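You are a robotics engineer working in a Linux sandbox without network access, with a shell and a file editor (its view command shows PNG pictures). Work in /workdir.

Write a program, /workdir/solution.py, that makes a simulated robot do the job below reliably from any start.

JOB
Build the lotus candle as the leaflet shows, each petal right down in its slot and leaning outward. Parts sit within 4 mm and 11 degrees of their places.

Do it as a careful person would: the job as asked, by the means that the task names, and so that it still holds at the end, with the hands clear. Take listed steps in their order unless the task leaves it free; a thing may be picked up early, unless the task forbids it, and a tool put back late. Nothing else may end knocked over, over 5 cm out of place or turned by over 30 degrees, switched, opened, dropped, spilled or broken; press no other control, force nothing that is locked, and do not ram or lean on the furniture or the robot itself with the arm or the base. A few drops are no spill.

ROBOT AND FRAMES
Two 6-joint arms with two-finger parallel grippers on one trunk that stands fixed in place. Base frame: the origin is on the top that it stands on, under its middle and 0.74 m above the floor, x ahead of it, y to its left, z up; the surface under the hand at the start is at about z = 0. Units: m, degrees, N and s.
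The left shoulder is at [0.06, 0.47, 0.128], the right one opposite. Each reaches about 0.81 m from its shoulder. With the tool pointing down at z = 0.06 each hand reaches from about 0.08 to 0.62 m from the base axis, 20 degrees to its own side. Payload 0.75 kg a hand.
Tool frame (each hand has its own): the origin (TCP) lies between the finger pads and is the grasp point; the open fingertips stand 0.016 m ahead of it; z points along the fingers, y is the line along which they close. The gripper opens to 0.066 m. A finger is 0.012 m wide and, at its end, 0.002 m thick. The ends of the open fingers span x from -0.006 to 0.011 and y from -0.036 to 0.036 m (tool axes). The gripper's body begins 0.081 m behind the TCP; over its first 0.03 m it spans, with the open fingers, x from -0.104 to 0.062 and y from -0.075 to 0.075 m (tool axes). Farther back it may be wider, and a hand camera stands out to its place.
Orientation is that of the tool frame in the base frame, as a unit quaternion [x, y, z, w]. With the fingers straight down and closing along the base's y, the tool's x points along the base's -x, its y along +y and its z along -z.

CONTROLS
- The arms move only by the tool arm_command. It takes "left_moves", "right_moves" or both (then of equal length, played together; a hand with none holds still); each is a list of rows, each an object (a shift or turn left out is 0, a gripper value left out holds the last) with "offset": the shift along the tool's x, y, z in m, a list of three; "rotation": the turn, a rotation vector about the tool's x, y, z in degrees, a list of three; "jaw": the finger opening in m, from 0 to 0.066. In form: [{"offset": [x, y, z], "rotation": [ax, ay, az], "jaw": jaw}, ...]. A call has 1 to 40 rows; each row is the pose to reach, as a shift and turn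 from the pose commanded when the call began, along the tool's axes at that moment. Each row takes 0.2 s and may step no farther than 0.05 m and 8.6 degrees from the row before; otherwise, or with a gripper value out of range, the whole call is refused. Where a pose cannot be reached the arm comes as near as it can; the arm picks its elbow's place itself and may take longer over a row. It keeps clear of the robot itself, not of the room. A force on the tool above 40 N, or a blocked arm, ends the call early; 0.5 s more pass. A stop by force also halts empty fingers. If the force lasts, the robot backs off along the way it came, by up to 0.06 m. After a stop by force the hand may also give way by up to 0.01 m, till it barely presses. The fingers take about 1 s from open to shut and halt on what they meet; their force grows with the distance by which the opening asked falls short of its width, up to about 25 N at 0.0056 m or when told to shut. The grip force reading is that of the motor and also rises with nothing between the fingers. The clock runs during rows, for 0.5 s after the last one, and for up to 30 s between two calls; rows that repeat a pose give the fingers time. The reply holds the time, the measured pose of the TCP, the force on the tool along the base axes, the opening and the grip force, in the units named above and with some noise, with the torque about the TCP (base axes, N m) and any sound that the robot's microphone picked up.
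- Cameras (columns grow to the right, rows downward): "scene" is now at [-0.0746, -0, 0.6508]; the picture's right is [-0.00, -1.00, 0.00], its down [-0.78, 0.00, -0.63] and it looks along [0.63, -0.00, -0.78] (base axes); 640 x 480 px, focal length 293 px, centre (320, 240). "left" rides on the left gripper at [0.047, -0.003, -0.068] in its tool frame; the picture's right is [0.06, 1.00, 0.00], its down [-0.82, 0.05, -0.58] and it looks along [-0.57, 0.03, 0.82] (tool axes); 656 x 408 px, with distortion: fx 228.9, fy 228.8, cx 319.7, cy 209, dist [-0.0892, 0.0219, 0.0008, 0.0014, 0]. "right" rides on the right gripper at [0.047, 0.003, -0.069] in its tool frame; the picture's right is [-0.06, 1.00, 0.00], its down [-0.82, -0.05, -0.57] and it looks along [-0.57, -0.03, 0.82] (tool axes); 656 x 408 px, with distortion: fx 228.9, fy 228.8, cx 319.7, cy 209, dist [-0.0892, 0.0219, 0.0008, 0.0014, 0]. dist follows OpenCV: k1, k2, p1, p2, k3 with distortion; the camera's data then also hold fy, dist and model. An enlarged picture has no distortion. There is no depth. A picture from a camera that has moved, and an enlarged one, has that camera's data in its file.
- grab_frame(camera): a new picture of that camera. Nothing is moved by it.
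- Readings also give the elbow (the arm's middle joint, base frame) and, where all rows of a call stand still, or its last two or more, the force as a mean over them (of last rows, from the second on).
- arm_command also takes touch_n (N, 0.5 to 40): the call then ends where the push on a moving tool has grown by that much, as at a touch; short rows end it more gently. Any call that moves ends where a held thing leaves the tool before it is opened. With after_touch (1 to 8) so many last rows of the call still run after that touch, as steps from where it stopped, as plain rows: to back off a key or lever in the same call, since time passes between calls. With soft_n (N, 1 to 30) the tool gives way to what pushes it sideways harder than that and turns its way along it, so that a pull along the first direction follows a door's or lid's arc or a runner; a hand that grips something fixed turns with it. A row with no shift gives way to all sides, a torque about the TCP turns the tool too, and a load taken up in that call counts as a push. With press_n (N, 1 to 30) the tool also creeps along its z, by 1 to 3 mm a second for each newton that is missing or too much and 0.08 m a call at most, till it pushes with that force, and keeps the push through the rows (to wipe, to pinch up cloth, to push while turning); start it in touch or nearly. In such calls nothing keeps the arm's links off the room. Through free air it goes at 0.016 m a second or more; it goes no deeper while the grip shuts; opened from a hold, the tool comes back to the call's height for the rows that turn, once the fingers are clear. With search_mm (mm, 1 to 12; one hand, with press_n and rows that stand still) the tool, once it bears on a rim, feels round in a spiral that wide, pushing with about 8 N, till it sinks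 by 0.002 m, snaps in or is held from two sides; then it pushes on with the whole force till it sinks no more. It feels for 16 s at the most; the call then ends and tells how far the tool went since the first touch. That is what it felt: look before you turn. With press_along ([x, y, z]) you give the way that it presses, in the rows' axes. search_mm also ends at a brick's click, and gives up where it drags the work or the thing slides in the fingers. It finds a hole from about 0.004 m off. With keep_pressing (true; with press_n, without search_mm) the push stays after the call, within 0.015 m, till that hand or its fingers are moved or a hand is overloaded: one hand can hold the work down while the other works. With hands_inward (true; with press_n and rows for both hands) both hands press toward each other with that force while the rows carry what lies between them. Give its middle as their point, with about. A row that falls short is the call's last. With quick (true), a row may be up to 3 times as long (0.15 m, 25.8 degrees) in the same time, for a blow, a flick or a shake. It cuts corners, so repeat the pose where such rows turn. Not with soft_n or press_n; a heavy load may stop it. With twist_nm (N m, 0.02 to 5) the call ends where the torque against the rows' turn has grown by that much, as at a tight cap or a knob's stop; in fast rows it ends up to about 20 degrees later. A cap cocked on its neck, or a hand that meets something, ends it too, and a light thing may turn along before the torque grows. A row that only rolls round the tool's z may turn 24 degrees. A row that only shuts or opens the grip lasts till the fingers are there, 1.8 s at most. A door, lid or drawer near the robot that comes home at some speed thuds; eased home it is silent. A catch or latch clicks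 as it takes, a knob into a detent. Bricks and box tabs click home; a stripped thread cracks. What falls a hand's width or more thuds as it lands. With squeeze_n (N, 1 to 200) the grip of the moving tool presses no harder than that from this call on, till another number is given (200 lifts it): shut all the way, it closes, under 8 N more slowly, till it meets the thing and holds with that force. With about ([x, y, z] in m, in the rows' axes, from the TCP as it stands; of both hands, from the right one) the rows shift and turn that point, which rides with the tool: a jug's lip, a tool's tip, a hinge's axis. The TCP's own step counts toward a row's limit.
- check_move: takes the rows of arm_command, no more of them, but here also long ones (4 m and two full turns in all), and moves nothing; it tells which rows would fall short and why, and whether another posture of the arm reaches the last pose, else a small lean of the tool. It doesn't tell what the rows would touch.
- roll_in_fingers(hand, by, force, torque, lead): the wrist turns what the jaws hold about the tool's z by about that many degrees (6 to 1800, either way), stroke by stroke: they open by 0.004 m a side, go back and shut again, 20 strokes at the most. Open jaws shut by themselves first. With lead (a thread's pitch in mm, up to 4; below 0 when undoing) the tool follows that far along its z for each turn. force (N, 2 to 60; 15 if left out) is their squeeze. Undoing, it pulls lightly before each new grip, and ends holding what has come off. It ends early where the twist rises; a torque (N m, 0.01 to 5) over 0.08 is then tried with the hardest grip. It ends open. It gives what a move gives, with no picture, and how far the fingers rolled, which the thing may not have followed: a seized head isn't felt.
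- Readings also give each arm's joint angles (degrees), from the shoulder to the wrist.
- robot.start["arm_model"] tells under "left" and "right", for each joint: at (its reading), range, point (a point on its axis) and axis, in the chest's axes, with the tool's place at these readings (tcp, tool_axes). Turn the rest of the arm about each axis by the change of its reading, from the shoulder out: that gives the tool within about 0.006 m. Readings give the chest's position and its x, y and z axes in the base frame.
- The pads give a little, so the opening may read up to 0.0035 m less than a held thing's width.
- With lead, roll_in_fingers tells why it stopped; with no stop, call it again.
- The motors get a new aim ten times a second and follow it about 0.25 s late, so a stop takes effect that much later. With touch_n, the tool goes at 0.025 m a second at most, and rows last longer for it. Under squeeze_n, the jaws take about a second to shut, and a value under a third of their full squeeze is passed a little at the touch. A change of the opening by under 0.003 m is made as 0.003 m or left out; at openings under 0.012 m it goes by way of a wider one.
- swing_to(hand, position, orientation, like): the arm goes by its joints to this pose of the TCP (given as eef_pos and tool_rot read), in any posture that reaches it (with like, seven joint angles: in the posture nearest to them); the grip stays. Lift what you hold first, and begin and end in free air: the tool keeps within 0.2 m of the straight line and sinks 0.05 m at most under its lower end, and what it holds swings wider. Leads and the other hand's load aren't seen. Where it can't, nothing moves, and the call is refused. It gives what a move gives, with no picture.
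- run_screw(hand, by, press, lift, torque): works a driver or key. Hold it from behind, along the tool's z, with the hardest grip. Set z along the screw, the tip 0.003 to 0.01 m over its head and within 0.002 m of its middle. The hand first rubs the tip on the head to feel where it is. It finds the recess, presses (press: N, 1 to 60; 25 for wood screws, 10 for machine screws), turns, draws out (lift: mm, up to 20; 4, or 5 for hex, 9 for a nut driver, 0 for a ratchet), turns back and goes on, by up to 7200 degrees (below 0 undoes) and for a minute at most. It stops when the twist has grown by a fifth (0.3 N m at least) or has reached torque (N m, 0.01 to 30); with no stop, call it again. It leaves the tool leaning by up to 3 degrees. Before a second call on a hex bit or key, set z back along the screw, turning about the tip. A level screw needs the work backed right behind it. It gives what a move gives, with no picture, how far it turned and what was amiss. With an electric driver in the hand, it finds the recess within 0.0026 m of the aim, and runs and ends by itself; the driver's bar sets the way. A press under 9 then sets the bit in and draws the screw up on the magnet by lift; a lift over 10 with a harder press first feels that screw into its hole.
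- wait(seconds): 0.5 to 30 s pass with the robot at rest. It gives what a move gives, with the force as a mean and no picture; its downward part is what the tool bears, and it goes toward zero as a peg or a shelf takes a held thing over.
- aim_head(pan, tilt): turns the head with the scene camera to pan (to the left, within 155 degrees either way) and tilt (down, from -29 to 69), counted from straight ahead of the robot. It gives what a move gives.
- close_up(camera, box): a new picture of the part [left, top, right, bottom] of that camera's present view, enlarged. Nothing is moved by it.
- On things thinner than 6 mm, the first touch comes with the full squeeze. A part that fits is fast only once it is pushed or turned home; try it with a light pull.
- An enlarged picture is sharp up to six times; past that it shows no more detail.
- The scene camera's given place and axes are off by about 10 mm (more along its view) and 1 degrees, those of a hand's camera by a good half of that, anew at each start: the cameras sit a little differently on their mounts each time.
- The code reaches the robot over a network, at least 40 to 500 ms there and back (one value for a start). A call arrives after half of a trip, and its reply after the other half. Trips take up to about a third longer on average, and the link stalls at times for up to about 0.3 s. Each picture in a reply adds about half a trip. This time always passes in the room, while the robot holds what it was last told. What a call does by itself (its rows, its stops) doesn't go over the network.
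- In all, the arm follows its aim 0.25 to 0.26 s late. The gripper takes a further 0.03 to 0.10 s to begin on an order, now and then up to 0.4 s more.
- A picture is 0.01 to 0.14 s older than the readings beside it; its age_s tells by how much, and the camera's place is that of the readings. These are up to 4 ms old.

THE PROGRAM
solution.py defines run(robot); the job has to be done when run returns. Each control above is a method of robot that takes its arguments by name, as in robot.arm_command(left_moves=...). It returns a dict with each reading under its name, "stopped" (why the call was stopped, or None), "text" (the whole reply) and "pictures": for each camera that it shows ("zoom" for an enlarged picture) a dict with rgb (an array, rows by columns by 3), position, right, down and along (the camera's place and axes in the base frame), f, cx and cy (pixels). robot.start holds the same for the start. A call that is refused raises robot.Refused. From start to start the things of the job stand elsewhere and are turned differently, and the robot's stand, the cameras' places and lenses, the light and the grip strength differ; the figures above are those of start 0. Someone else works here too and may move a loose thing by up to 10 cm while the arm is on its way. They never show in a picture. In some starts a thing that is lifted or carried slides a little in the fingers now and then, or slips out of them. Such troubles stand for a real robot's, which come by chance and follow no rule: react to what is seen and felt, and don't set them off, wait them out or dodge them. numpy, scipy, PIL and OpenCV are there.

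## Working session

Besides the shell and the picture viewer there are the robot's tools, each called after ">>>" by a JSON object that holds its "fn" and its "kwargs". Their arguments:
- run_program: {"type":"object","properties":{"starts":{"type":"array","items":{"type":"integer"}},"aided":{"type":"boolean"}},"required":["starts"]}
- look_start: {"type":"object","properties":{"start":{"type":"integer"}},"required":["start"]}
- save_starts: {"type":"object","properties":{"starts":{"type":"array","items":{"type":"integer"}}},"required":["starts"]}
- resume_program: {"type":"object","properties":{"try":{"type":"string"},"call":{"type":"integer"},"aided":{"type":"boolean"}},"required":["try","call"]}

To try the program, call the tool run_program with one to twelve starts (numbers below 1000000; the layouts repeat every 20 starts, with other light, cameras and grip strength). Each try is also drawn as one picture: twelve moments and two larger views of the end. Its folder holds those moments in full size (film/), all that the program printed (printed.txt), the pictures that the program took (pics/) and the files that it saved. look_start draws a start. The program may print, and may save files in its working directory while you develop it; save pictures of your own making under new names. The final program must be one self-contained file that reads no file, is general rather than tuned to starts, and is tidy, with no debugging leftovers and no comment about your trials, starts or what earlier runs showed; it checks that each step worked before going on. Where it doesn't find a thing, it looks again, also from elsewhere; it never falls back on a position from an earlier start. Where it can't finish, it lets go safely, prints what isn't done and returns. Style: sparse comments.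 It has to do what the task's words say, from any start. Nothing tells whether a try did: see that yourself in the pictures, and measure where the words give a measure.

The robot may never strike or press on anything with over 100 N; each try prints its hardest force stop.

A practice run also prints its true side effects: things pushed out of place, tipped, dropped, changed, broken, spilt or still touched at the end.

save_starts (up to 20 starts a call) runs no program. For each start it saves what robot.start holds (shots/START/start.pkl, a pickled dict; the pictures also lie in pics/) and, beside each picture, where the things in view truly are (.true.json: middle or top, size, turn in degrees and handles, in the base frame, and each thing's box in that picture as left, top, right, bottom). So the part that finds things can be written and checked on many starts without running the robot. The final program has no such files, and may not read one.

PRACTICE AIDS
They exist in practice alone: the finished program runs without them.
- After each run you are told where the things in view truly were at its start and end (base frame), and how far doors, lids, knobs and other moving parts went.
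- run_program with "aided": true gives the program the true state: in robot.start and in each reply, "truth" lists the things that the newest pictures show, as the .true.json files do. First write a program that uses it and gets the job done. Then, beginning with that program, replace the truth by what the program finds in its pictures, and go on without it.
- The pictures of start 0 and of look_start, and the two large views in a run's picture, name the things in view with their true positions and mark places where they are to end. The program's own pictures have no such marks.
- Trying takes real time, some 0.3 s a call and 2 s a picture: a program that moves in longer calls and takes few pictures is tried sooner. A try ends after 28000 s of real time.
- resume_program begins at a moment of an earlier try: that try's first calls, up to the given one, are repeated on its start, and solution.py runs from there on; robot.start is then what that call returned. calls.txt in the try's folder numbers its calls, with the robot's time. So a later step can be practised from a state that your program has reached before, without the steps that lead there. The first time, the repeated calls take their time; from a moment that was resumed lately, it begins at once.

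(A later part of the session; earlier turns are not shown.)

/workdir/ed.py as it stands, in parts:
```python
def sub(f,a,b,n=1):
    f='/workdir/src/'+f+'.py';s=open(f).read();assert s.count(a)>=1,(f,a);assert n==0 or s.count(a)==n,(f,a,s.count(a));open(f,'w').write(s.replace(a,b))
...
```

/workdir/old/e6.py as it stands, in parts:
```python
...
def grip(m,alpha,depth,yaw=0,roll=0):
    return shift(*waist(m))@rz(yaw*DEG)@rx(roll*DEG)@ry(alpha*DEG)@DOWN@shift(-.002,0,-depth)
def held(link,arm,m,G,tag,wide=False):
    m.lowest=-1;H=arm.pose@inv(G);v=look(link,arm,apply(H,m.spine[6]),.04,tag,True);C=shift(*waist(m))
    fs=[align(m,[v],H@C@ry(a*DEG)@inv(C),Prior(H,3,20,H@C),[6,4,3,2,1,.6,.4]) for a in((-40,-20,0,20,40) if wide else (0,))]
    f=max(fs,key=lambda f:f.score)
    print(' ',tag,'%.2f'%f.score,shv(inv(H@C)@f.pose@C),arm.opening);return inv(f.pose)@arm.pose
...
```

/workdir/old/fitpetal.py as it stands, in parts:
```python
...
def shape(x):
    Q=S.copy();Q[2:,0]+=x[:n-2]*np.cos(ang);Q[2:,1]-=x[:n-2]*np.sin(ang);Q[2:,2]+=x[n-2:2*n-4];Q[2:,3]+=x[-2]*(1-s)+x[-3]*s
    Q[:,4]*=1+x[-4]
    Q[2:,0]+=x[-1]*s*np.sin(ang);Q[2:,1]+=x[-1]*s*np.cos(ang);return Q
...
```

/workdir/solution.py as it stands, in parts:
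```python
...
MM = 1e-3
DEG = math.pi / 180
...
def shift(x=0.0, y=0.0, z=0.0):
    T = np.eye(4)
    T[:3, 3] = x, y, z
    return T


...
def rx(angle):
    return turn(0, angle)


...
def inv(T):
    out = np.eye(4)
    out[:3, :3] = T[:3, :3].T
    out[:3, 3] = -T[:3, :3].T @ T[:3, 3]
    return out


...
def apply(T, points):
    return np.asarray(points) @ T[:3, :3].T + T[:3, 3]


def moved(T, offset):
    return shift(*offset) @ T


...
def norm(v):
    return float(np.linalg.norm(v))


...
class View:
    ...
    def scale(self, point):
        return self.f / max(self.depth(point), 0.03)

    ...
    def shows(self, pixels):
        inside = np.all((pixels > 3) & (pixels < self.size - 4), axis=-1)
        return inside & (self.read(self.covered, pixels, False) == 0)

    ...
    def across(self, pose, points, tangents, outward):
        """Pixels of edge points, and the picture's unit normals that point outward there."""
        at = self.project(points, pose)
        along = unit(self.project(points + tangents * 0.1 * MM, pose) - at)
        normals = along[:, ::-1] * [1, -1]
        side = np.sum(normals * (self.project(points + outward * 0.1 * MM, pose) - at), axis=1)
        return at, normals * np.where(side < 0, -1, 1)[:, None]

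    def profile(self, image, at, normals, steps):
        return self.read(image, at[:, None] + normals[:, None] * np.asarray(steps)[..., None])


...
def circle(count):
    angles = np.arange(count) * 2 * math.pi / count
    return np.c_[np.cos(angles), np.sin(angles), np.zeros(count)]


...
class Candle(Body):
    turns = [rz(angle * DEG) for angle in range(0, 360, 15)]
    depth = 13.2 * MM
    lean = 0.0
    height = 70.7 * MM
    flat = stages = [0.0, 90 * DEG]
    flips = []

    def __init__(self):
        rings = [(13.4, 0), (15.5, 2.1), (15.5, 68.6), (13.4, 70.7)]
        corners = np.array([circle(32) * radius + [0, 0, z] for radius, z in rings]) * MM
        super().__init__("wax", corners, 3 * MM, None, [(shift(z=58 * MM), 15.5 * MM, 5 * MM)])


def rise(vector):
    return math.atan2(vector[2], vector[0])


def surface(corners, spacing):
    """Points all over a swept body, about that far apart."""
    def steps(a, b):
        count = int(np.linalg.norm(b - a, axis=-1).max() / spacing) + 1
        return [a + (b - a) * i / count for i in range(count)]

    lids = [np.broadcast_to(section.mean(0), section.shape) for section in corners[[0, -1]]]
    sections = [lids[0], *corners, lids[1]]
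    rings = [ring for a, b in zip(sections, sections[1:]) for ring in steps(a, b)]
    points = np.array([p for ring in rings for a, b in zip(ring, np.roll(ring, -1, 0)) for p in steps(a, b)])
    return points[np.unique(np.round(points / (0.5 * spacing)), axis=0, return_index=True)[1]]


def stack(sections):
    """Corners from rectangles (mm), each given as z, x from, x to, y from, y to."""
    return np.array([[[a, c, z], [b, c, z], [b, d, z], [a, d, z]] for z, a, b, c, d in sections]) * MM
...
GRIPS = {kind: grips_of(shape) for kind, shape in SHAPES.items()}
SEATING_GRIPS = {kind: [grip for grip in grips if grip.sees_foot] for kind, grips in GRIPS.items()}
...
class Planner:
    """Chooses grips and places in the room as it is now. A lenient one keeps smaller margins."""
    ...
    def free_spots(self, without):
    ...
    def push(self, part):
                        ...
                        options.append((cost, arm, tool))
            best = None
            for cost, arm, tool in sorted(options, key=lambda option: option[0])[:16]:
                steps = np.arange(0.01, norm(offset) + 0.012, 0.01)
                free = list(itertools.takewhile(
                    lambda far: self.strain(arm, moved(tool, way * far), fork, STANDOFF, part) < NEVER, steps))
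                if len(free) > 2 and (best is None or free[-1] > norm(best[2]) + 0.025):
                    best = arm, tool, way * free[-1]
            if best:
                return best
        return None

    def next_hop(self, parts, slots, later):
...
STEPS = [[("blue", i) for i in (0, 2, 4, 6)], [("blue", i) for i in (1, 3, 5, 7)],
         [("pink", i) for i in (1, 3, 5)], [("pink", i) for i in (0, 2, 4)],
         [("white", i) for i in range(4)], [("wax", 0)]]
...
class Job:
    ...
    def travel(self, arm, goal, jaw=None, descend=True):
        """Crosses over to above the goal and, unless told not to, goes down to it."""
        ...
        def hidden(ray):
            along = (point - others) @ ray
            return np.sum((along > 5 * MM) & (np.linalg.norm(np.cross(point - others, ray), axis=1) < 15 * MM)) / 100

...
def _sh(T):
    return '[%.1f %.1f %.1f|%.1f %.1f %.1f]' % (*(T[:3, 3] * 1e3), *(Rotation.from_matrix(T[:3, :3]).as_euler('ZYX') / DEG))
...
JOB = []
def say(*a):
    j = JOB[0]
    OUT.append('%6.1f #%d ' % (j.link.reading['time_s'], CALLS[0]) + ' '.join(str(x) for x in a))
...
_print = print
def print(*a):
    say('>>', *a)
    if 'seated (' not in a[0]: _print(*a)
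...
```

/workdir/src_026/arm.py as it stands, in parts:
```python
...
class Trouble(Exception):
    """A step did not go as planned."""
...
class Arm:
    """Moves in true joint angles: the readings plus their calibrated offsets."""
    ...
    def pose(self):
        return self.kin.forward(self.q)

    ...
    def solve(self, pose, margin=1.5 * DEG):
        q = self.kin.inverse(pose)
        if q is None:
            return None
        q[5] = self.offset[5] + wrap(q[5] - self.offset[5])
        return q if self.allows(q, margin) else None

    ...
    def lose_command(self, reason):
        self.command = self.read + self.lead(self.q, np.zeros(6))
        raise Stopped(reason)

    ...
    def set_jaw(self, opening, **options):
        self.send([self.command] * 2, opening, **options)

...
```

```bash
cd /workdir && python - <<'E'
from ed import *
sub('shape','''    flips = []

    def __init__(self):
        rings = [(13.4, 0), (15.5, 2.1), (15.5, 68.6), (13.4, 70.7)]
        corners = np.array([circle(32) * radius + [0, 0, z] for radius, z in rings]) * MM
        super().__init__("wax", corners, 3 * MM, None, [(shift(z=58 * MM), 15.5 * MM, 5 * MM)])
''','''    flips = []

    def __init__(self):
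        rings = [(13.4, 0), (15.5, 2.1), (15.5, 68.6), (13.4, 70.7)]
        corners = np.array([circle(32) * radius + [0, 0, z] for radius, z in rings]) * MM
        sites = [(shift(z=z * MM), 15.5 * MM, 5 * MM) for z in (58, 42, 20)]
        super().__init__("wax", corners, 3 * MM, None, sites)

    def wick_contrast(self, view, pose):
        """How plainly a thin line shows where the wick would be; a middling value if that place is hidden."""
        points = np.outer(self.height + np.linspace(1.5, 7, 6) * MM, [0, 0, 1])
        eye = apply(inv(pose), view.pose[:3, 3]) - points[0]
        at, normals = view.across(pose, points, np.array([0, 0, 1.0]), np.cross(eye, [0, 0, 1]))
        if eye[2] < -0.25 * norm(eye[:2]) or not view.shows(at).all():
            return 5.0
        steps = np.linspace(-4, 4, 17) * MM * view.scale(apply(pose, points[0]))
        colours = view.profile(view.rgb, at, normals, steps).mean(0)
        ridge = np.sum((colours[4:-4] - colours[:-8]) * (colours[4:-4] - colours[8:]), axis=1)
        return math.sqrt(max(ridge.max(), 0.0))

    def wick_up(self, views, pose):
        """That pose or the one end for end, whichever has the wick at the top."""
        poses = pose, pose @ shift(z=self.height) @ rx(math.pi)
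        if abs(pose[2, 2]) > 0.97:
            return max(poses, key=lambda T: T[2, 2])
        return max(poses, key=lambda T: sum(self.wick_contrast(view, T) for view in views))
''')
sub('eyes','''        if best:
            best.examined = True
''','''        if best:
            best.pose = shape.wick_up(views, best.pose) if shape.kind == "wax" else best.pose
            best.examined = True
''')
E
cat > src/x2.py <<'E'


# ---- experiment: drop the candle on the table and go on with it alone
STEPS[:] = [[("wax", 0)]]
_follow = Arm.follow
X = {'n': 0}
def xfollow(self, *legs, **k):
    j = JOB[0]
    if j.held and j.held.arm is self and j.seating_now and X['n'] < 2:
        X['n'] += 1; j.seating_now = False
        rng = np.random.default_rng(int(abs(sum(j.link.robot.start['left_eef_pos'])) * 1e6) + X['n'])
        pl = Planner(j.room, j.arms, True)
        spots = sorted(pl.free_spots(j.held.part), key=lambda p: norm((p - self.pose[:3, 3])[:2]))
        T = moved(self.pose, spots[0] + [0, 0, .16] - self.pose[:3, 3]) @ rx(rng.uniform(8, 20) * DEG)
        j.travel(self, self.solve(T, .01))
        _print('DROP', np.round(T[:3, 3] * 1e3))
        say('DROP'); self.set_jaw(j.held.grip.opening); self.set_jaw(0.0)
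        self.lose_command('dropped')
        raise Trouble('dropped')
    return _follow(self, *legs, **k)
Arm.follow = xfollow
Job.seating_now = None
_seat = Job.seat
def xseat(self, *a):
    self.seating_now = True
    try: return _seat(self, *a)
    finally: self.seating_now = None
Job.seat = xseat
_wc = Candle.wick_contrast
def wc(self, v, T):
    r = _wc(self, v, T); say('   wick v%d %.1f' % (v.n, r), _sh(T)); return r
Candle.wick_contrast = wc
E
./build.sh dev x2; cat src/arm.py src/route.py; python - <<'E'
import time; t=time.time()
import solution as s
print(time.time()-t, {k:len(v) for k,v in s.GRIPS.items()}, {k:len(v) for k,v in s.SEATING_GRIPS.items()})
E
```

```text
2774 solution.py


# ---------------------------------------------------------------- moving an arm

ROW_SHIFT, ROW_TURN = 0.046, 8.2 * DEG
JAW_OPEN = 0.066


class Trouble(Exception):
    """A step did not go as planned."""


class Stopped(Trouble):
    """A move ended early: on force, short of its goal or because something left the fingers."""


class Arm:
    """Moves in true joint angles: the readings plus their calibrated offsets."""

    def __init__(self, link, side):
        self.link, self.side = link, side
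        self.kin = Kinematics(link.reading, side)
        self.offset = np.zeros(6)
        self.mount = inv(self.kin.forward(self.read)) @ given_pose(link.robot.start["pictures"][side])
        self.given_mount = self.mount.copy()
        self.cast = np.zeros(2)
        self.command = self.read
        self.learned = np.zeros((2, 6))
        self.jaw = JAW_OPEN

    @property
    def read(self):
        return self.kin.measured(self.link.reading, self.side)

    @property
    def q(self):
        return self.read + self.offset

    @property
    def pose(self):
        return self.kin.forward(self.q)

    @property
    def opening(self):
        return self.link.reading[self.side + "_opening"]

    def solve(self, pose, margin=1.5 * DEG):
        q = self.kin.inverse(pose)
        if q is None:
            return None
        q[5] = self.offset[5] + wrap(q[5] - self.offset[5])
        return q if self.allows(q, margin) else None

    def allows(self, q, margin=1.5 * DEG):
        return q is not None and self.kin.margin(q - self.offset) > margin and q[4] > 12 * DEG and q[2] > 20 * DEG + margin

    def lead(self, q, way):
        """How far the command must be from q for the joints to hold there, or to move that way."""
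        frames = self.kin.frames(q)
        axes = self.kin.axes(frames)
        masses = [(1, 0.55, frames[2]), (2, 1.1, frames[3]), (4, 1.0, frames[5] @ shift(x=0.09))]
        load = np.zeros(6)
        for last, mass, T in masses:
            for j in range(1, last + 1):
                arm = T[:3, 3] - frames[j][:3, 3]
                load[j] += mass * (arm[0] * axes[j, 1] - arm[1] * axes[j, 0])
        sag = -load * np.array([0, 1.13, 0.7, 2.5, 2.5, 0]) * DEG
        friction = np.array([0.15, 0.55, 0.42, 0.16, 0.18, 0.2]) * DEG + np.array([0, 0.42, 0, 0, 0, 0]) * np.abs(sag)
        up, down = sag + friction + self.learned[0], sag - friction + self.learned[1]
        return (up + down) / 2 + way * (up - down) / 2

    def swing(self, q):
        """Goes to q by an absolute command, so that the commanded pose is known again."""
        command = q - self.offset + self.lead(q, np.zeros(6))
        T = self.kin.forward(command)
        self.link.call("swing_to", hand=self.side, position=T[:3, 3].tolist(),
                       orientation=Rotation.from_matrix(T[:3, :3]).as_quat().tolist(),
                       like=np.insert(command / DEG, 2, 0.0).tolist())
        self.command = command

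    def rows(self, commands):
        origin = inv(self.kin.forward(self.command))
        steps = [to_vector(origin @ self.kin.forward(command)) for command in commands[:40]]
        return [{"offset": v[:3].tolist(), "rotation": (v[3:] / DEG).tolist()}
                for v in itertools.takewhile(lambda v: norm(v[3:]) < 172 * DEG, steps)]

    def would_fall_short(self, postures):
        rows = self.rows([q - self.offset for q in postures])
        return "fall short" in self.link.call("check_move", **{self.side + "_moves": rows})["text"]

    def lose_command(self, reason):
        self.command = self.read + self.lead(self.q, np.zeros(6))
        raise Stopped(reason)

    def send(self, commands, jaw, **options):
        """Plays joint commands as rows, in as many calls as that takes."""
        while commands:
            rows = self.rows(commands)
            if jaw is not None:
                rows[0]["jaw"] = self.jaw = float(min(jaw, JAW_OPEN))
            reply = self.link.call("arm_command", **{self.side + "_moves": rows}, **options)
            self.command, commands = commands[len(rows) - 1], commands[len(rows):]
            if reply["stopped"] or "out of reach" in reply["text"]:
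                self.lose_command(reply["stopped"] or f"the {self.side} arm fell short")

    def follow(self, *legs, jaw=None, learn=True):
        """Runs through legs, each of joint waypoints and a share of the top speed; leaves the joints unstrained."""
        start = self.q
        points = []
        for path, pace in legs:
            points += timed(self.kin, [points[-1] if points else start] + list(path), pace)
        commands, way = [], np.zeros(6)
        for before, q in zip([start] + points, points):
            step = q - before
            way = np.where(np.abs(step) > 0.003 * DEG, np.sign(step), way)
            if len(legs) == len(legs[0][0]) == 1:
                way = np.clip((points[-1] - start) / (0.06 * DEG), -1, 1)
            commands.append(q - self.offset + self.lead(q, way))
        goal = points[-1]
        commands += [commands[-1], goal - self.offset + self.lead(goal, np.zeros(6))]
        self.send(within_row_limits(self.kin, self.command, commands), jaw)
        if gap(self.pose, self.kin.forward(goal))[0] > 25 * MM:
            self.lose_command(f"the {self.side} arm fell short")
        if learn and np.abs(goal - self.q).max() < 2 * DEG:
            miss = np.clip(goal - self.q, -0.6 * DEG, 0.6 * DEG)
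            for j in np.flatnonzero(np.abs(way) > 0.9):
                self.learned[int(way[j] < 0), j] += 0.25 * miss[j]
            self.learned = np.clip(self.learned, -0.8 * DEG, 0.8 * DEG)

    def set_jaw(self, opening, **options):
        self.send([self.command] * 2, opening, **options)

    def glide(self, goal, pace, **options):
        self.follow((self.line(goal), pace), **options)

    def settle(self, goal, slack=0.6 * MM, weights=(1, 1, 1)):
        """Corrects what the joints' friction has left over."""
        for _ in range(3):
            if norm((self.pose - goal)[:3, 3] * weights) > slack:
                self.glide(goal, 0.2)

    def line(self, goal, start=None):
        """Joint waypoints along the straight way to a tool pose."""
        q = self.q if start is None else start
        origin = self.kin.forward(q)
        far, turned = gap(origin, goal)
        count = int(max(far / 0.012, turned / (6 * DEG))) + 1
        path = []
        for i in range(1, count + 1):
            q = self.kin.inverse(blend(origin, goal, i / count), q)
            if not self.allows(q, 0.0):
                raise Trouble(f"the {self.side} arm cannot go straight there")
            path.append(q)
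        return path


def row_share(A, B):
    far, turned = gap(A, B)
    return max(far / ROW_SHIFT, turned / ROW_TURN)


def timed(kin, path, pace):
    """One point a row along the joint path, easing in and out."""
    fine = [path[0]]
    for a, b in zip(path, path[1:]):
        count = int(np.abs(b - a).max() / (8 * DEG)) + 1
        fine += [a + (b - a) * i / count for i in range(1, count + 1)]
    poses = [kin.forward(q) for q in fine]
    costs = [max(row_share(A, B), np.abs(b - a).max() / (12 * DEG), 1e-6)
             for A, B, a, b in zip(poses, poses[1:], fine, fine[1:])]
    clock = np.r_[0, np.cumsum(costs)] / (0.9 * pace)
    count = int(math.ceil(clock[-1] + (1.0 if clock[-1] > 1 else 0.0)))
    speeds = np.ones(count)
    if count > 2:
        speeds[0], speeds[-1] = 0.6, 0.4
    times = np.cumsum(speeds) / speeds.sum() * clock[-1]
    return list(np.array([np.interp(times, clock, column) for column in np.array(fine).T]).T)


def within_row_limits(kin, start, commands):
    out = []
    for before, command in zip([start] + commands, commands):
        count = int(row_share(kin.forward(before), kin.forward(command)) / 1.02) + 1
        count += count > 1
        out += [before + (command - before) * i / count for i in range(1, count + 1)]
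    return out


class Link:
    """The robot and its newest readings."""

    def __init__(self, robot):
        self.robot = robot
        self.reading = robot.start

    def call(self, name, **arguments):
        reply = getattr(self.robot, name)(**arguments)
        if "time_s" in reply:
            self.reading = reply
        return reply


# ---------------------------------------------------------------- ways through the air

PARK = np.array([0, -25, 85, 0, 100, 0]) * DEG
CRUISE = 0.112
SIGHT = unit(np.array([0, -0.33, 1]))


class Router:
    """Finds ways for a hand, given with its load as points in the tool's frame."""

    def __init__(self, arm, heights, points, margin):
        self.arm, self.points, self.margin = arm, points, margin
        self.tight, self.roomy = heights, heights.grown(margin)

    def clearance(self, heights, q):
        return heights.clearance(np.vstack([apply(self.arm.kin.forward(q), self.points), arm_points(self.arm, q)]))

    def clear(self, heights, a, b, least=0.0):
        far, turned = gap(self.arm.kin.forward(a), self.arm.kin.forward(b))
        postures = np.linspace(a, b, int(max(far / (6 * MM), np.abs(b - a).max() / (3 * DEG))) + 2)
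        return all(self.clearance(heights, q) > least for start in range(8) for q in postures[start::8])

    def lifted(self, q, height, pull=0.0, swerve=0.0):
        """The posture with the hand's lowest point that high, drawn toward the shoulder or off that line."""
        kin = self.arm.kin
        T = kin.forward(q)
        inward = unit((kin.shoulder - kin.frames(q)[4][:3, 3]) * [1, 1, 0])
        offset = apply(rz(swerve), inward * pull) + [0, 0, max(height - apply(T, self.points)[:, 2].min(), 0.0)]
        for extra in (0, 0.01, 0.02, 0.035, 0.05, 0.08):
            high = kin.inverse(moved(T, offset + inward * extra), q)
            if self.arm.allows(high, 0.5 * DEG) and not folds_onto_itself(self.arm, high):
                return high
        high = q.copy()
        while apply(kin.forward(high), self.points)[:, 2].min() < height and high[1] > -80 * DEG:
            high[1] -= 2 * DEG
        return high

    def exits(self, q):
        """High postures that the hand reaches from q without touching anything, the plainest first."""
        least = min(self.clearance(self.tight, q), 0.0) - 1.5 * MM
        sidesteps = [(0, 0)] + list(itertools.product((0.04, 0.1), np.array([0, 70, -70, 140, -140]) * DEG))
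        for rise, (pull, swerve) in itertools.product((0, 0.03, 0.07, 0.14), sidesteps):
            high = self.lifted(q, CRUISE + rise, pull, swerve)
            if self.clearance(self.roomy, high) > 0 and self.clear(self.tight, q, high, least):
                if not pull or leeway(self.arm, high) > DOUBT:
                    yield high

    def retreat(self, highs):
        """One of these postures from which the arm can draw in, and the drawn-in posture."""
        for high in highs:
            drawn_in = np.r_[high[0], PARK[1:5], high[5]]
            if self.clear(self.roomy, high, drawn_in):
                return [high, drawn_in]
        return None

    def way(self, goal):
        """The high postures by which the hand crosses over to the goal, or None."""
        for count in (1, 4, 50):
            firsts, lasts = (list(itertools.islice(self.exits(q), count)) for q in (self.arm.q, goal))
            for i, j in sorted(itertools.product(range(len(firsts)), range(len(lasts))), key=sum)[:150]:
                if self.clear(self.roomy, firsts[i], lasts[j]):
                    return [firsts[i], lasts[j]]
            out, back = (self.retreat(highs) if count > 1 else None for highs in (firsts, lasts))
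            if out and back and self.clear(self.roomy, out[1], back[1]):
                return out + back[::-1]
        return None

    def viewpoints(self, point, distances, slant):
        """Postures in free air from which the camera sees the point, each with the direction of sight."""
        found = []
        for far, lean, yaw in itertools.product(distances, leans((18, 36)), range(0, 360, 20)):
            T = lean @ rz(yaw * DEG) @ DOWN
            camera = T @ self.arm.mount
            ray = camera[:3, :3] @ SIGHT
            T = moved(T, point - ray * far - camera[:3, 3])
            q = self.arm.solve(T, 6 * DEG) if -ray[2] > math.cos(slant) else None
            if q is None or folds_onto_itself(self.arm, q) or self.clearance(self.roomy, q) < 0:
                continue
            if apply(T, self.points)[:, 2].min() > 2 * self.margin and leeway(self.arm, q) > DOUBT:
                found.append((q, ray))
        return found


def most_different(postures, count):
    spread = np.array(postures) * [1, 1, 1, 1.5, 1.5, 0.7]
    chosen = [0]
    while len(chosen) < min(count, len(postures)):
        chosen.append(int(np.min([np.linalg.norm(spread - spread[i], axis=1) for i in chosen], 0).argmax()))
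    return [postures[i] for i in chosen]
2.102646827697754 {'blue': 1700, 'pink': 1860, 'white': 1960, 'wax': 216} {'blue': 101, 'pink': 121, 'white': 127, 'wax': 21}
```

>>> {"fn": "run_program", "kwargs": {"starts": [69,70,71,72,73]}}

```text
start 69: the program ran to its end; ended at 435 s after 170 calls; force stops 0; side effects: none; picture: runs/032_start69/film.png
truly, at the start (base frame, m): lotus base middle [0.335, -0.095, 0.026], turned -84.0 degrees; lotus petal middle [0.276, 0.23, 0.035], turned -90.0 degrees; lotus petal middle [0.276, 0.16, 0.035], turned -90.0 degrees; lotus petal middle [0.276, 0.09, 0.035], turned -90.0 degrees; lotus petal middle [0.255, 0.348, 0.002], turned 42.0 degrees; lotus petal middle [0.346, 0.16, 0.035], turned -90.0 degrees; lotus petal middle [0.346, 0.09, 0.035], turned -90.0 degrees; lotus petal middle [0.47, 0.311, 0.002], turned -172.0 degrees; lotus petal middle [0.416, 0.107, 0.035], turned -90.0 degrees; lotus petal middle [0.237, -0.308, 0.039], turned -92.0 degrees; lotus petal middle [0.235, -0.378, 0.039], turned -92.0 degrees; lotus petal middle [0.233, -0.448, 0.039], turned -92.0 degrees; lotus petal middle [0.307, -0.31, 0.039], turned -92.0 degrees; lotus petal middle [0.305, -0.38, 0.039], turned -92.0 degrees; lotus petal middle [0.303, -0.45, 0.039], turned -92.0 degrees; lotus petal middle [0.37, -0.303, 0.038], turned -92.0 degrees
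truly, at the end (base frame, m): lotus base middle [0.335, -0.095, 0.026], turned -84.0 degrees; lotus petal middle [0.276, 0.23, 0.035], turned -90.0 degrees; lotus petal middle [0.276, 0.16, 0.035], turned -90.0 degrees; lotus petal middle [0.276, 0.09, 0.035], turned -90.0 degrees; lotus petal middle [0.255, 0.348, 0.002], turned 42.0 degrees; lotus petal middle [0.346, 0.16, 0.035], turned -90.0 degrees; lotus petal middle [0.346, 0.09, 0.035], turned -90.0 degrees; lotus petal middle [0.47, 0.311, 0.002], turned -172.0 degrees; lotus petal middle [0.416, 0.107, 0.035], turned -90.0 degrees; lotus petal middle [0.237, -0.308, 0.039], turned -92.0 degrees; lotus petal middle [0.235, -0.378, 0.039], turned -92.0 degrees; lotus petal middle [0.233, -0.448, 0.039], turned -92.0 degrees; lotus petal middle [0.307, -0.31, 0.039], turned -92.0 degrees; lotus petal middle [0.305, -0.38, 0.039], turned -92.0 degrees; lotus petal middle [0.303, -0.45, 0.039], turned -92.0 degrees; lotus petal middle [0.37, -0.303, 0.038], turned -92.0 degrees
DROP [ 120. -110.  160.]
Trouble: dropped
DROP [ 120. -110.  160.]
Trouble: dropped
solution.py:2672: UserWarning: Gimbal lock detected. Setting third angle to zero since it is not possible to uniquely determine all angles.
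  if before: before(self, *a, **k)
The lotus candle is built.
time 433 calls 170 seated 1

start 70: the program ran to its end; ended at 579 s after 186 calls; force stops 0; side effects: none; picture: runs/032_start70/film.png
truly, at the start (base frame, m): lotus base middle [0.29, -0.094, 0.026], turned -90.0 degrees; lotus petal middle [0.276, 0.23, 0.035], turned -90.0 degrees; lotus petal middle [0.14, 0.057, 0.002], turned 129.0 degrees; lotus petal middle [0.276, 0.09, 0.035], turned -90.0 degrees; lotus petal middle [0.202, 0.304, 0.002], turned 180.0 degrees; lotus petal middle [0.346, 0.16, 0.035], turned -90.0 degrees; lotus petal middle [0.346, 0.09, 0.035], turned -90.0 degrees; lotus petal middle [0.439, 0.175, 0.019], turned 118.0 degrees; lotus petal middle [0.416, 0.107, 0.035], turned -90.0 degrees; lotus petal middle [0.189, -0.288, 0.002], turned -82.0 degrees; lotus petal middle [0.281, -0.369, 0.039], turned -93.0 degrees; lotus petal middle [0.227, -0.441, 0.015], turned -114.0 degrees; lotus petal middle [0.355, -0.303, 0.039], turned -93.0 degrees; lotus petal middle [0.351, -0.373, 0.039], turned -93.0 degrees; lotus petal middle [0.348, -0.443, 0.039], turned -93.0 degrees; lotus petal middle [0.418, -0.297, 0.038], turned -93.0 degrees
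truly, at the end (base frame, m): lotus base middle [0.29, -0.094, 0.026], turned -90.0 degrees; lotus petal middle [0.276, 0.23, 0.035], turned -90.0 degrees; lotus petal middle [0.14, 0.057, 0.002], turned 129.0 degrees; lotus petal middle [0.276, 0.09, 0.035], turned -90.0 degrees; lotus petal middle [0.202, 0.304, 0.002], turned 180.0 degrees; lotus petal middle [0.346, 0.16, 0.035], turned -90.0 degrees; lotus petal middle [0.346, 0.09, 0.035], turned -90.0 degrees; lotus petal middle [0.439, 0.175, 0.019], turned 118.0 degrees; lotus petal middle [0.416, 0.107, 0.035], turned -90.0 degrees; lotus petal middle [0.189, -0.288, 0.002], turned -82.0 degrees; lotus petal middle [0.281, -0.369, 0.039], turned -93.0 degrees; lotus petal middle [0.227, -0.441, 0.015], turned -114.0 degrees; lotus petal middle [0.355, -0.303, 0.039], turned -93.0 degrees; lotus petal middle [0.351, -0.373, 0.039], turned -93.0 degrees; lotus petal middle [0.348, -0.443, 0.039], turned -93.0 degrees; lotus petal middle [0.418, -0.297, 0.038], turned -93.0 degrees
DROP [ 110. -170.  160.]
Trouble: dropped
DROP [  80. -120.  160.]
Trouble: dropped
The candle is not as expected; looking again.
The lotus candle is built.
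time 577 calls 186 seated 1

start 71: the program ran to its end; ended at 507 s after 176 calls; force stops 0; side effects: none; picture: runs/032_start71/film.png
truly, at the start (base frame, m): lotus base middle [0.355, -0.092, 0.026], turned -92.0 degrees; lotus petal middle [0.24, 0.255, 0.002], turned 140.0 degrees; lotus petal middle [0.302, 0.145, 0.035], turned -89.0 degrees; lotus petal middle [0.304, 0.075, 0.035], turned -89.0 degrees; lotus petal middle [0.333, 0.319, 0.002], turned -107.0 degrees; lotus petal middle [0.372, 0.147, 0.035], turned -89.0 degrees; lotus petal middle [0.374, 0.077, 0.035], turned -89.0 degrees; lotus petal middle [0.461, 0.226, 0.019], turned 69.0 degrees; lotus petal middle [0.443, 0.096, 0.035], turned -89.0 degrees; lotus petal middle [0.294, -0.307, 0.039], turned -96.0 degrees; lotus petal middle [0.286, -0.376, 0.039], turned -96.0 degrees; lotus petal middle [0.278, -0.446, 0.039], turned -96.0 degrees; lotus petal middle [0.363, -0.314, 0.039], turned -96.0 degrees; lotus petal middle [0.356, -0.384, 0.039], turned -96.0 degrees; lotus petal middle [0.348, -0.454, 0.039], turned -96.0 degrees; lotus petal middle [0.427, -0.313, 0.038], turned -96.0 degrees
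truly, at the end (base frame, m): lotus base middle [0.355, -0.092, 0.026], turned -92.0 degrees; lotus petal middle [0.24, 0.255, 0.002], turned 140.0 degrees; lotus petal middle [0.302, 0.145, 0.035], turned -89.0 degrees; lotus petal middle [0.304, 0.075, 0.035], turned -89.0 degrees; lotus petal middle [0.333, 0.319, 0.002], turned -107.0 degrees; lotus petal middle [0.372, 0.147, 0.035], turned -89.0 degrees; lotus petal middle [0.374, 0.077, 0.035], turned -89.0 degrees; lotus petal middle [0.461, 0.226, 0.019], turned 69.0 degrees; lotus petal middle [0.443, 0.096, 0.035], turned -89.0 degrees; lotus petal middle [0.294, -0.307, 0.039], turned -96.0 degrees; lotus petal middle [0.286, -0.376, 0.039], turned -96.0 degrees; lotus petal middle [0.278, -0.446, 0.039], turned -96.0 degrees; lotus petal middle [0.363, -0.314, 0.039], turned -96.0 degrees; lotus petal middle [0.356, -0.384, 0.039], turned -96.0 degrees; lotus petal middle [0.348, -0.454, 0.039], turned -96.0 degrees; lotus petal middle [0.427, -0.313, 0.038], turned -96.0 degrees
DROP [ 150. -140.  160.]
Trouble: dropped
The candle is not as expected; looking again.
DROP [130.  50. 160.]
Trouble: dropped
The lotus candle is built.
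time 506 calls 176 seated 1

start 72: the program ran to its end; ended at 344 s after 151 calls; force stops 0; side effects: none; picture: runs/032_start72/film.png
truly, at the start (base frame, m): lotus base middle [0.29, -0.061, 0.026], turned -95.0 degrees; lotus petal middle [0.212, 0.267, 0.035], turned -87.0 degrees; lotus petal middle [0.216, 0.197, 0.035], turned -87.0 degrees; lotus petal middle [0.22, 0.127, 0.035], turned -87.0 degrees; lotus petal middle [0.311, 0.387, 0.002], turned -70.0 degrees; lotus petal middle [0.286, 0.201, 0.035], turned -87.0 degrees; lotus petal middle [0.29, 0.131, 0.035], turned -87.0 degrees; lotus petal middle [0.387, 0.382, 0.002], turned -84.0 degrees; lotus petal middle [0.413, 0.109, 0.002], turned -179.0 degrees; lotus petal middle [0.06, -0.201, 0.002], turned 93.0 degrees; lotus petal middle [0.241, -0.311, 0.039], turned -87.0 degrees; lotus petal middle [0.245, -0.381, 0.039], turned -87.0 degrees; lotus petal middle [0.307, -0.237, 0.039], turned -87.0 degrees; lotus petal middle [0.311, -0.307, 0.039], turned -87.0 degrees; lotus petal middle [0.315, -0.377, 0.039], turned -87.0 degrees; lotus petal middle [0.369, -0.225, 0.038], turned -87.0 degrees
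truly, at the end (base frame, m): lotus base middle [0.29, -0.061, 0.026], turned -95.0 degrees; lotus petal middle [0.212, 0.267, 0.035], turned -87.0 degrees; lotus petal middle [0.216, 0.197, 0.035], turned -87.0 degrees; lotus petal middle [0.22, 0.127, 0.035], turned -87.0 degrees; lotus petal middle [0.311, 0.387, 0.002], turned -70.0 degrees; lotus petal middle [0.286, 0.201, 0.035], turned -87.0 degrees; lotus petal middle [0.29, 0.131, 0.035], turned -87.0 degrees; lotus petal middle [0.387, 0.382, 0.002], turned -84.0 degrees; lotus petal middle [0.413, 0.109, 0.002], turned -179.0 degrees; lotus petal middle [0.06, -0.201, 0.002], turned 93.0 degrees; lotus petal middle [0.241, -0.311, 0.039], turned -87.0 degrees; lotus petal middle [0.245, -0.381, 0.039], turned -87.0 degrees; lotus petal middle [0.307, -0.237, 0.039], turned -87.0 degrees; lotus petal middle [0.311, -0.307, 0.039], turned -87.0 degrees; lotus petal middle [0.315, -0.377, 0.039], turned -87.0 degrees; lotus petal middle [0.369, -0.225, 0.038], turned -87.0 degrees
DROP [ 100. -100.  160.]
Trouble: dropped
solution.py:2672: UserWarning: Gimbal lock detected. Setting third angle to zero since it is not possible to uniquely determine all angles.
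  if before: before(self, *a, **k)
solution.py:2675: UserWarning: Gimbal lock detected. Setting third angle to zero since it is not possible to uniquely determine all angles.
  if after: after(self, r, time.process_time() - t, *a, **k)
DROP [ 80. 120. 160.]
Trouble: dropped
The lotus candle is built.
time 343 calls 151 seated 1

start 73: the program ran to its end; ended at 153 s after 70 calls; force stops 0; side effects: lotus heart is still touched; picture: runs/032_start73/film.png
truly, at the start (base frame, m): lotus base middle [0.338, -0.015, 0.026], turned -84.0 degrees; lotus petal middle [0.244, 0.315, 0.035], turned -96.0 degrees; lotus petal middle [0.237, 0.245, 0.035], turned -96.0 degrees; lotus petal middle [0.145, 0.191, 0.002], turned 78.0 degrees; lotus petal middle [0.278, 0.418, 0.002], turned 154.0 degrees; lotus petal middle [0.306, 0.238, 0.035], turned -96.0 degrees; lotus petal middle [0.299, 0.168, 0.035], turned -96.0 degrees; lotus petal middle [0.437, 0.237, 0.002], turned -150.0 degrees; lotus petal middle [0.37, 0.178, 0.035], turned -96.0 degrees; lotus petal middle [0.224, -0.196, 0.039], turned -100.0 degrees; lotus petal middle [0.212, -0.265, 0.039], turned -100.0 degrees; lotus petal middle [0.2, -0.334, 0.039], turned -100.0 degrees; lotus petal middle [0.293, -0.209, 0.039], turned -100.0 degrees; lotus petal middle [0.281, -0.277, 0.039], turned -100.0 degrees; lotus petal middle [0.269, -0.346, 0.039], turned -100.0 degrees; lotus petal middle [0.357, -0.211, 0.038], turned -100.0 degrees
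truly, at the end (base frame, m): lotus base middle [0.338, -0.015, 0.026], turned -84.0 degrees; lotus petal middle [0.237, 0.245, 0.035], turned -96.0 degrees; lotus petal middle [0.145, 0.191, 0.002], turned 78.0 degrees; lotus petal middle [0.278, 0.418, 0.002], turned 154.0 degrees; lotus petal middle [0.306, 0.238, 0.035], turned -96.0 degrees; lotus petal middle [0.299, 0.168, 0.035], turned -96.0 degrees; lotus petal middle [0.437, 0.237, 0.002], turned -150.0 degrees; lotus petal middle [0.37, 0.178, 0.035], turned -96.0 degrees; lotus petal middle [0.224, -0.196, 0.039], turned -100.0 degrees; lotus petal middle [0.212, -0.265, 0.039], turned -100.0 degrees; lotus petal middle [0.2, -0.334, 0.039], turned -100.0 degrees; lotus petal middle [0.293, -0.209, 0.039], turned -100.0 degrees; lotus petal middle [0.281, -0.277, 0.039], turned -100.0 degrees; lotus petal middle [0.269, -0.346, 0.039], turned -100.0 degrees; lotus petal middle [0.357, -0.211, 0.038], turned -100.0 degrees; lotus petal middle [0.348, -0.263, 0.038], turned -100.0 degrees
ile "solution.py", line 2757, in xfollow
    j.travel(self, self.solve(T, .01))
    ~~~~~~~~^^^^^^^^^^^^^^^^^^^^^^^^^^
  File "solution.py", line 2178, in travel
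    way = next(filter(None, (self.router(arm, share).way(goal) for share in (1.0, 0.6, 0.2))), None)
  File "solution.py", line 2178, in <genexpr>
    way = next(filter(None, (self.router(arm, share).way(goal) for share in (1.0, 0.6, 0.2))), None)
                             ~~~~~~~~~~~~~~~~~~~~~~~~~~~^^^^^^
  File "solution.py", line 1856, in way
    firsts, lasts = (list(itertools.islice(self.exits(q), count)) for q in (self.arm.q, goal))
    ^^^^^^^^^^^^^
  File "solution.py", line 1856, in <genexpr>
    firsts, lasts = (list(itertools.islice(self.exits(q), count)) for q in (self.arm.q, goal))
                     ~~~~^^^^^^^^^^^^^^^^^^^^^^^^^^^^^^^^^^^^^^^^
  File "solution.py", line 1837, in exits
    least = min(self.clearance(self.tight, q), 0.0) - 1.5 * MM
                ~~~~~~~~~~~~~~^^^^^^^^^^^^^^^
  File "solution.py", line 1813, in clearance
    return heights.clearance(np.vstack([apply(self.arm.kin.forward(q), self.points), arm_points(self.arm, q)]))
                                              ~~~~~~~~~~~~~~~~~~~~^^^
  File "solution.py", line 137, in forward
    return self.frames(q)[-1]
           ~~~~~~~~~~~^^^
  File "solution.py", line 128, in frames
    waist = shift(*self.shoulder) @ rz(s * q[0])
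                                           ~^^^
TypeError: 'NoneType' object is not subscriptable

time 152 calls 70 seated 0
```

```bash
cd /workdir && for s in 69 70 71 72; do echo == $s; grep -E "DROP|wick|identify|plan|lay|seat |>>|survey" runs/032_start$s/dev.txt | cut -c1-170 | sed -E 's/^(.{60}).*(wa[LR]\([^)]*\)).*$/\1 ... \2/' | head -48; done
```

```text
== 69
  99.5 #55 survey 3s v21 2 blR(273,229) blR(343,159) blR(413,106) blR(273,159) blR(273,89) blR(343,89) blL(251,352) blL(470,303) piR(230,-308) piR(228,-378) piR(300,-311)
 114.0 #59 identify 1s [22, 23] ('[158.5 -106.7 0.1|125.9 0.4 -0.3]', False)
 114.0 #59 plan 1s w31 right L [158.5 -106.7 0.1|125.9 0.4 -0.3]->('wax', 0) p-10 k0.0 c0.0 open13
 126.2 #65 seat ('wax', 0)
 129.8 #66 DROP
 132.4 #68 >> Trouble: dropped
 140.7 #77 survey 3s v27 2 blR(273,229) blR(343,159) blR(273,159) blR(413,106) blR(273,89) blR(343,89) blL(251,352) blL(470,303) piR(230,-308) piR(228,-378) piR(225,-448)
 153.6 #81 identify 1s [28, 29] ('[128.2 -108.4 0.1|-134.4 0.1 0.6]', False)
 153.6 #81 plan 1s w31 right L [128.2 -108.4 0.1|-134.4 0.1 0.6]->('wax', 0) p-9 k0.0 c0.0 open13
 170.8 #88 seat ('wax', 0)
 174.0 #89 DROP
 176.8 #91 >> Trouble: dropped
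 188.6 #101 survey 2s v33 2 blR(273,229) blR(343,159) blR(273,159) blR(413,106) blR(273,89) blR(343,89) blL(251,352) blL(470,303) piR(230,-308) piR(228,-378) piR(225,-448
 202.1 #105    wick v34 5.0 [102.7 -90.1 16.4|39.3 83.3 -96.9]
 202.1 #105    wick v35 5.0 [102.7 -90.1 16.4|39.3 83.3 -96.9]
 202.1 #105    wick v34 0.7 [51.7 -41.1 15.4|39.3 83.3 83.1]
 202.1 #105    wick v35 5.0 [51.7 -41.1 15.4|39.3 83.3 83.1]
 202.1 #105 identify 0s [34, 35] ('[102.7 -90.1 16.4|39.3 83.3 -96.9]', False)
 202.1 #105 plan 78s w31 right L [102.7 -90.1 16.4|39.3 83.3 -96.9]->('table', ('wax', 0)) p-140 k0.0 c20.1 open13
 202.1 #105 plan 91s w31 right L [102.7 -90.1 16.4|39.3 83.3 -96.9]->('table', ('wax', 0)) p-140 k0.0 c20.1 open13
 246.9 #112 lay [160.0 -58.0 16.0|90.0 90.0 0.0]
 289.5 #117 plan 1s w31 left L [160.0 -58.0 15.5|180.0 75.0 90.0]->('wax', 0) p-50 k0.0 c2.3 open13
 303.7 #121 plan 27s w31 left L [165.8 -61.0 15.5|163.0 89.9 71.7]->('table', ('wax', 0)) p-60 k0.0 c0.1 open13
 342.7 #129 lay [160.0 0.0 0.5|180.0 0.0 0.0]
 380.6 #135 plan 1s w31 right L [160.0 0.0 0.0|180.0 0.0 0.0]->('wax', 0) p-10 k0.0 c0.0 open13
 407.1 #148 seat ('wax', 0)
 427.9 #162 >> The candle is seated (1 of 19).
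 433.4 #170 survey 2s v52 2 blR(273,229) blR(343,159) blR(273,159) blR(413,106) blR(273,89) blR(343,89) blL(251,352) blL(470,303) piR(230,-308) piR(225,-448) piR(228,-378
 433.4 #170 >> The lotus candle is built.
== 70
 102.3 #55 survey 21s v21 2 blR(276,232) blR(417,110) blR(347,162) blR(277,91) blL(138,54) blR(347,92) blL(203,299) blL(439,175) piR(285,-367) piR(358,-300) piR(355,-370)
 136.8 #59 identify 1s [22, 23] ('[133.4 -176.7 0.0|61.2 -0.0 0.0]', False)
 136.8 #59 plan 1s w31 right L [133.4 -176.7 0.0|61.2 -0.0 0.0]->('wax', 0) p-10 k0.0 c0.0 open13
 148.5 #65 seat ('wax', 0)
 152.1 #66 DROP
 155.0 #68 >> Trouble: dropped
 162.8 #77 survey 18s v27 2 blR(276,232) blR(417,110) blR(347,162) blR(277,91) blR(347,92) blL(138,54) blL(439,175) blL(203,299) piR(285,-367) piR(355,-370) piR(358,-300)
 191.6 #81    wick v28 5.0 [180.2 -217.4 15.7|34.4 89.6 -112.1]
 191.6 #81    wick v29 0.0 [180.2 -217.4 15.7|34.4 89.6 -112.1]
 191.6 #81    wick v28 77.2 [121.2 -178.4 15.5|34.4 89.6 67.9]
 191.6 #81    wick v29 5.0 [121.2 -178.4 15.5|34.4 89.6 67.9]
 191.6 #81 identify 0s [28, 29] ('[121.2 -178.4 15.5|34.4 89.6 67.9]', False)
 191.6 #81 plan 32s w31 right L [121.2 -178.4 15.5|34.4 89.6 67.9]->('table', ('wax', 0)) p-60 k0.0 c0.1 open13
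 236.8 #88 lay [90.0 -120.0 0.5|30.0 0.0 0.0]
 271.3 #93 plan 1s w31 right L [90.0 -120.0 0.0|30.0 0.0 0.0]->('wax', 0) p-10 k0.0 c0.0 open13
 283.6 #100 seat ('wax', 0)
 287.4 #101 DROP
 290.3 #103 >> Trouble: dropped
 298.2 #112 survey 21s v36 2 blR(276,232) blR(417,110) blR(347,162) blR(277,91) blL(138,53) blR(347,92) blL(203,299) blL(439,175) piR(285,-367) piR(358,-300) piR(352,-440
 330.2 #116    wick v37 5.0 [113.8 -196.6 15.5|23.7 86.5 -90.5]
 330.2 #116    wick v38 5.0 [113.8 -196.6 15.5|23.7 86.5 -90.5]
 330.2 #116    wick v37 5.0 [84.8 -132.1 15.5|23.7 86.5 89.5]
 330.2 #116    wick v38 5.0 [84.8 -132.1 15.5|23.7 86.5 89.5]
 330.2 #116 identify 0s [37, 38] ('[113.8 -196.6 15.5|23.7 86.5 -90.5]', False)
 330.2 #116 plan 38s w31 left L [113.8 -196.6 15.5|-155.8 63.5 90.1]->('table', ('wax', 0)) p-60 k0.0 c0.8 open13
 383.2 #127 lay [120.0 -40.0 0.5|-120.0 0.0 0.0]
 424.3 #132 plan 0s w31 right L [120.0 -40.0 0.0|105.0 0.0 0.0]->('wax', 0) p-10 k0.0 c0.0 open13
 436.6 #136 >> The candle is not as expected; looking again.
 445.2 #140    wick v43 53.2 [121.1 -133.4 17.4|-14.8 83.6 -105.0]
 445.2 #140    wick v44 5.0 [121.1 -133.4 17.4|-14.8 83.6 -105.0]
 445.2 #140    wick v43 5.0 [121.0 -62.7 15.4|-14.8 83.6 75.0]
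 445.2 #140    wick v44 5.0 [121.0 -62.7 15.4|-14.8 83.6 75.0]
 445.2 #140 identify 1s [43, 44] ('[121.1 -133.4 17.4|-14.8 83.6 -105.0]', False)
 445.2 #140 plan 33s w31 left L [121.1 -133.4 17.4|-176.3 66.1 94.1]->('table', ('wax', 0)) p-60 k0.0 c0.8 open13
 496.5 #151 lay [120.0 -40.0 0.5|-120.0 0.0 0.0]
 532.5 #156 plan 1s w31 right L [120.0 -40.0 0.0|105.0 0.0 0.0]->('wax', 0) p-10 k0.0 c0.0 open13
 553.7 #166 seat ('wax', 0)
 571.2 #178 >> The candle is seated (1 of 19).
 577.0 #186 survey 17s v57 2 blR(276,232) blR(417,110) blR(347,162) blR(277,91) blR(347,92) blL(138,54) blL(203,298) blL(440,176) piR(285,-367) piR(358,-300) piR(352,-440
 577.0 #186 >> The lotus candle is built.
== 71
  97.8 #55 survey 10s v21 2 blR(369,145) blR(440,94) blR(370,75) blR(299,145) blR(300,74) blL(235,250) blL(338,316) blL(456,225) piR(277,-376) piR(285,-306) piR(268,-446)
 118.8 #59 identify 1s [22, 23] ('[170.7 -211.7 0.0|95.2 -0.1 -0.1]', False)
 118.8 #59 plan 1s w31 right L [170.7 -211.7 0.0|95.2 -0.1 -0.1]->('wax', 0) p-10 k0.0 c0.0 open13
 131.4 #65 seat ('wax', 0)
 134.9 #66 DROP
 137.7 #68 >> Trouble: dropped
 145.2 #77 survey 9s v27 2 blR(369,145) blR(440,94) blR(370,75) blR(299,145) blR(300,74) blL(235,250) blL(338,316) blL(456,226) piR(285,-306) piR(268,-446) piR(277,-376) 
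 166.2 #81    wick v28 85.5 [179.2 -139.1 15.5|91.4 86.8 89.5]
 166.2 #81    wick v29 5.0 [179.2 -139.1 15.5|91.4 86.8 89.5]
 166.2 #81    wick v28 5.0 [249.9 -136.9 15.5|91.4 86.8 -90.5]
 166.2 #81    wick v29 1.8 [249.9 -136.9 15.5|91.4 86.8 -90.5]
 166.2 #81 identify 0s [28, 29] ('[179.2 -139.1 15.5|91.4 86.8 89.5]', False)
 166.2 #81 plan 29s w31 right L [179.2 -139.1 15.5|91.8 71.8 89.9]->('table', ('wax', 0)) p-59 k0.0 c1.5 open13
 210.9 #89 lay [160.0 0.0 0.5|90.0 0.0 0.0]
 244.3 #92 lay [160.0 0.0 0.5|120.0 0.0 0.0]
 275.2 #97 plan 1s w31 right L [160.0 0.0 0.0|120.0 0.0 0.0]->('wax', 0) p-10 k0.0 c0.0 open13
 283.3 #100 >> The candle is not as expected; looking again.
 291.8 #104    wick v35 5.0 [168.4 -27.8 15.5|29.8 76.4 -90.0]
 291.8 #104    wick v36 5.0 [168.4 -27.8 15.5|29.8 76.4 -90.0]
 291.8 #104    wick v35 0.0 [133.2 33.5 15.5|29.8 76.4 90.0]
 291.8 #104    wick v36 1.8 [133.2 33.5 15.5|29.8 76.4 90.0]
 291.8 #104 identify 1s [35, 36] ('[168.4 -27.8 15.5|29.8 76.4 -90.0]', False)
 291.8 #104 plan 1s w31 left L [168.4 -27.8 15.5|-150.2 58.6 90.0]->('wax', 0) p-50 k0.0 c2.5 open13
 317.2 #115 seat ('wax', 0)
 333.1 #118 DROP
 335.9 #120 >> Trouble: dropped
 347.0 #130 survey 7s v40 2 blR(369,145) blR(440,94) blR(370,75) blR(300,145) blR(300,74) blL(235,250) blL(338,316) blL(456,225) piR(285,-306) piR(277,-376) piR(268,-446)
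 366.6 #134    wick v41 5.0 [159.1 -6.6 15.6|-129.3 82.3 90.8]
 366.6 #134    wick v42 161.1 [159.1 -6.6 15.6|-129.3 82.3 90.8]
 366.6 #134    wick v41 5.0 [105.0 39.0 15.5|-129.3 82.3 -89.2]
 366.6 #134    wick v42 5.0 [105.0 39.0 15.5|-129.3 82.3 -89.2]
 366.6 #134 identify 1s [41, 42] ('[159.1 -6.6 15.6|-129.3 82.3 90.8]', False)
 366.6 #134 plan 92s w31 right L [159.1 -6.6 15.6|-129.9 67.3 90.3]->('table', ('wax', 0)) p-140 k0.0 c20.1 open13
 366.6 #134 plan 31s w31 left L [159.1 -6.6 15.6|-130.0 52.3 90.2]->('table', ('wax', 0)) p-69 k0.0 c0.2 open13
 412.1 #141 lay [140.0 -50.0 0.5|-150.0 0.0 0.0]
 459.0 #147 plan 1s w31 right L [140.0 -50.0 0.0|-150.0 0.0 0.0]->('wax', 0) p-10 k0.0 c0.0 open13
 481.6 #156 seat ('wax', 0)
 500.5 #168 >> The candle is seated (1 of 19).
 506.0 #176 survey 7s v55 2 blR(370,145) blR(440,94) blR(370,75) blR(299,145) blR(300,74) blL(235,250) blL(338,316) blL(456,226) piR(285,-306) piR(268,-446) piR(355,-315)
 506.0 #176 >> The lotus candle is built.
== 72
  98.3 #55 survey 2s v21 2 blR(291,130) blR(216,195) blR(211,265) blR(286,200) blR(221,125) blL(315,388) blL(392,382) blL(415,103) piR(247,-313) piR(312,-238) piR(252,-38
 112.5 #59 identify 1s [22, 23] ('[139.7 -90.4 0.1|-133.1 -0.2 -0.2]', False)
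 112.5 #59 plan 1s w31 right L [139.7 -90.4 0.1|-133.1 -0.2 -0.2]->('wax', 0) p-10 k0.0 c0.0 open13
 130.6 #68 seat ('wax', 0)
 133.9 #69 DROP
 136.5 #71 >> Trouble: dropped
 148.3 #81 survey 2s v27 2 blR(216,195) blR(291,130) blR(286,200) blR(211,265) blR(221,125) blL(315,388) blL(392,382) blL(415,103) piR(247,-313) piR(312,-238) piR(252,-38
 160.8 #85    wick v28 5.0 [43.6 -44.3 45.0|125.3 62.4 169.6]
 160.8 #85    wick v29 5.0 [43.6 -44.3 45.0|125.3 62.4 169.6]
 160.8 #85    wick v28 148.6 [89.6 -87.2 12.8|125.3 62.4 -10.4]
 160.8 #85    wick v29 136.9 [89.6 -87.2 12.8|125.3 62.4 -10.4]
 160.8 #85 identify 2s [28, 29] ('[89.6 -87.2 12.8|125.3 62.4 -10.4]', False)
 160.8 #85 plan 80s w31 right L [89.6 -87.2 12.8|125.3 62.4 -10.4]->('table', ('wax', 0)) p-119 k0.0 c20.1 open13
 160.8 #85 plan 78s w31 right L [89.6 -87.2 12.8|125.3 62.4 -10.4]->('table', ('wax', 0)) p-119 k0.0 c20.1 open13
 203.6 #91 lay [130.2 91.0 16.0|150.0 90.0 0.0]
 244.0 #96 plan 1s w31 left L [130.2 91.0 15.5|150.0 90.0 0.0]->('wax', 0) p-50 k0.0 c1.6 open13
 261.4 #101 plan 1s w31 left L [127.4 84.2 15.5|-121.1 75.0 89.1]->('wax', 0) p-50 k0.0 c1.6 open13
 271.7 #107 seat ('wax', 0)
 275.0 #108 DROP
 277.8 #110 >> Trouble: dropped
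 288.3 #120 survey 2s v37 2 blR(291,130) blR(216,195) blR(211,265) blR(286,200) blR(221,125) blL(315,388) blL(392,382) blL(415,103) piR(312,-238) piR(247,-313) piR(252,-3
 301.1 #124    wick v38 5.0 [139.7 90.5 15.5|75.4 87.9 -89.7]
 301.1 #124    wick v39 5.0 [139.7 90.5 15.5|75.4 87.9 -89.7]
 301.1 #124    wick v38 1.2 [71.4 108.7 15.5|75.4 87.9 90.3]
 301.1 #124    wick v39 5.0 [71.4 108.7 15.5|75.4 87.9 90.3]
 301.1 #124 identify 1s [38, 39] ('[139.7 90.5 15.5|75.4 87.9 -89.7]', False)
 301.1 #124 plan 1s w31 left L [139.7 90.5 15.5|-104.9 62.1 90.0]->('wax', 0) p-49 k0.0 c1.7 open13
 314.8 #131 seat ('wax', 0)
 336.7 #143 >> The candle is seated (1 of 19).
 343.0 #151 survey 1s v49 2 blR(291,130) blR(216,195) blR(211,265) blR(286,200) blR(221,125) blL(392,383) blL(315,388) blL(415,103) piR(247,-313) piR(252,-383) piR(317,-3
 343.0 #151 >> The lotus candle is built.
```

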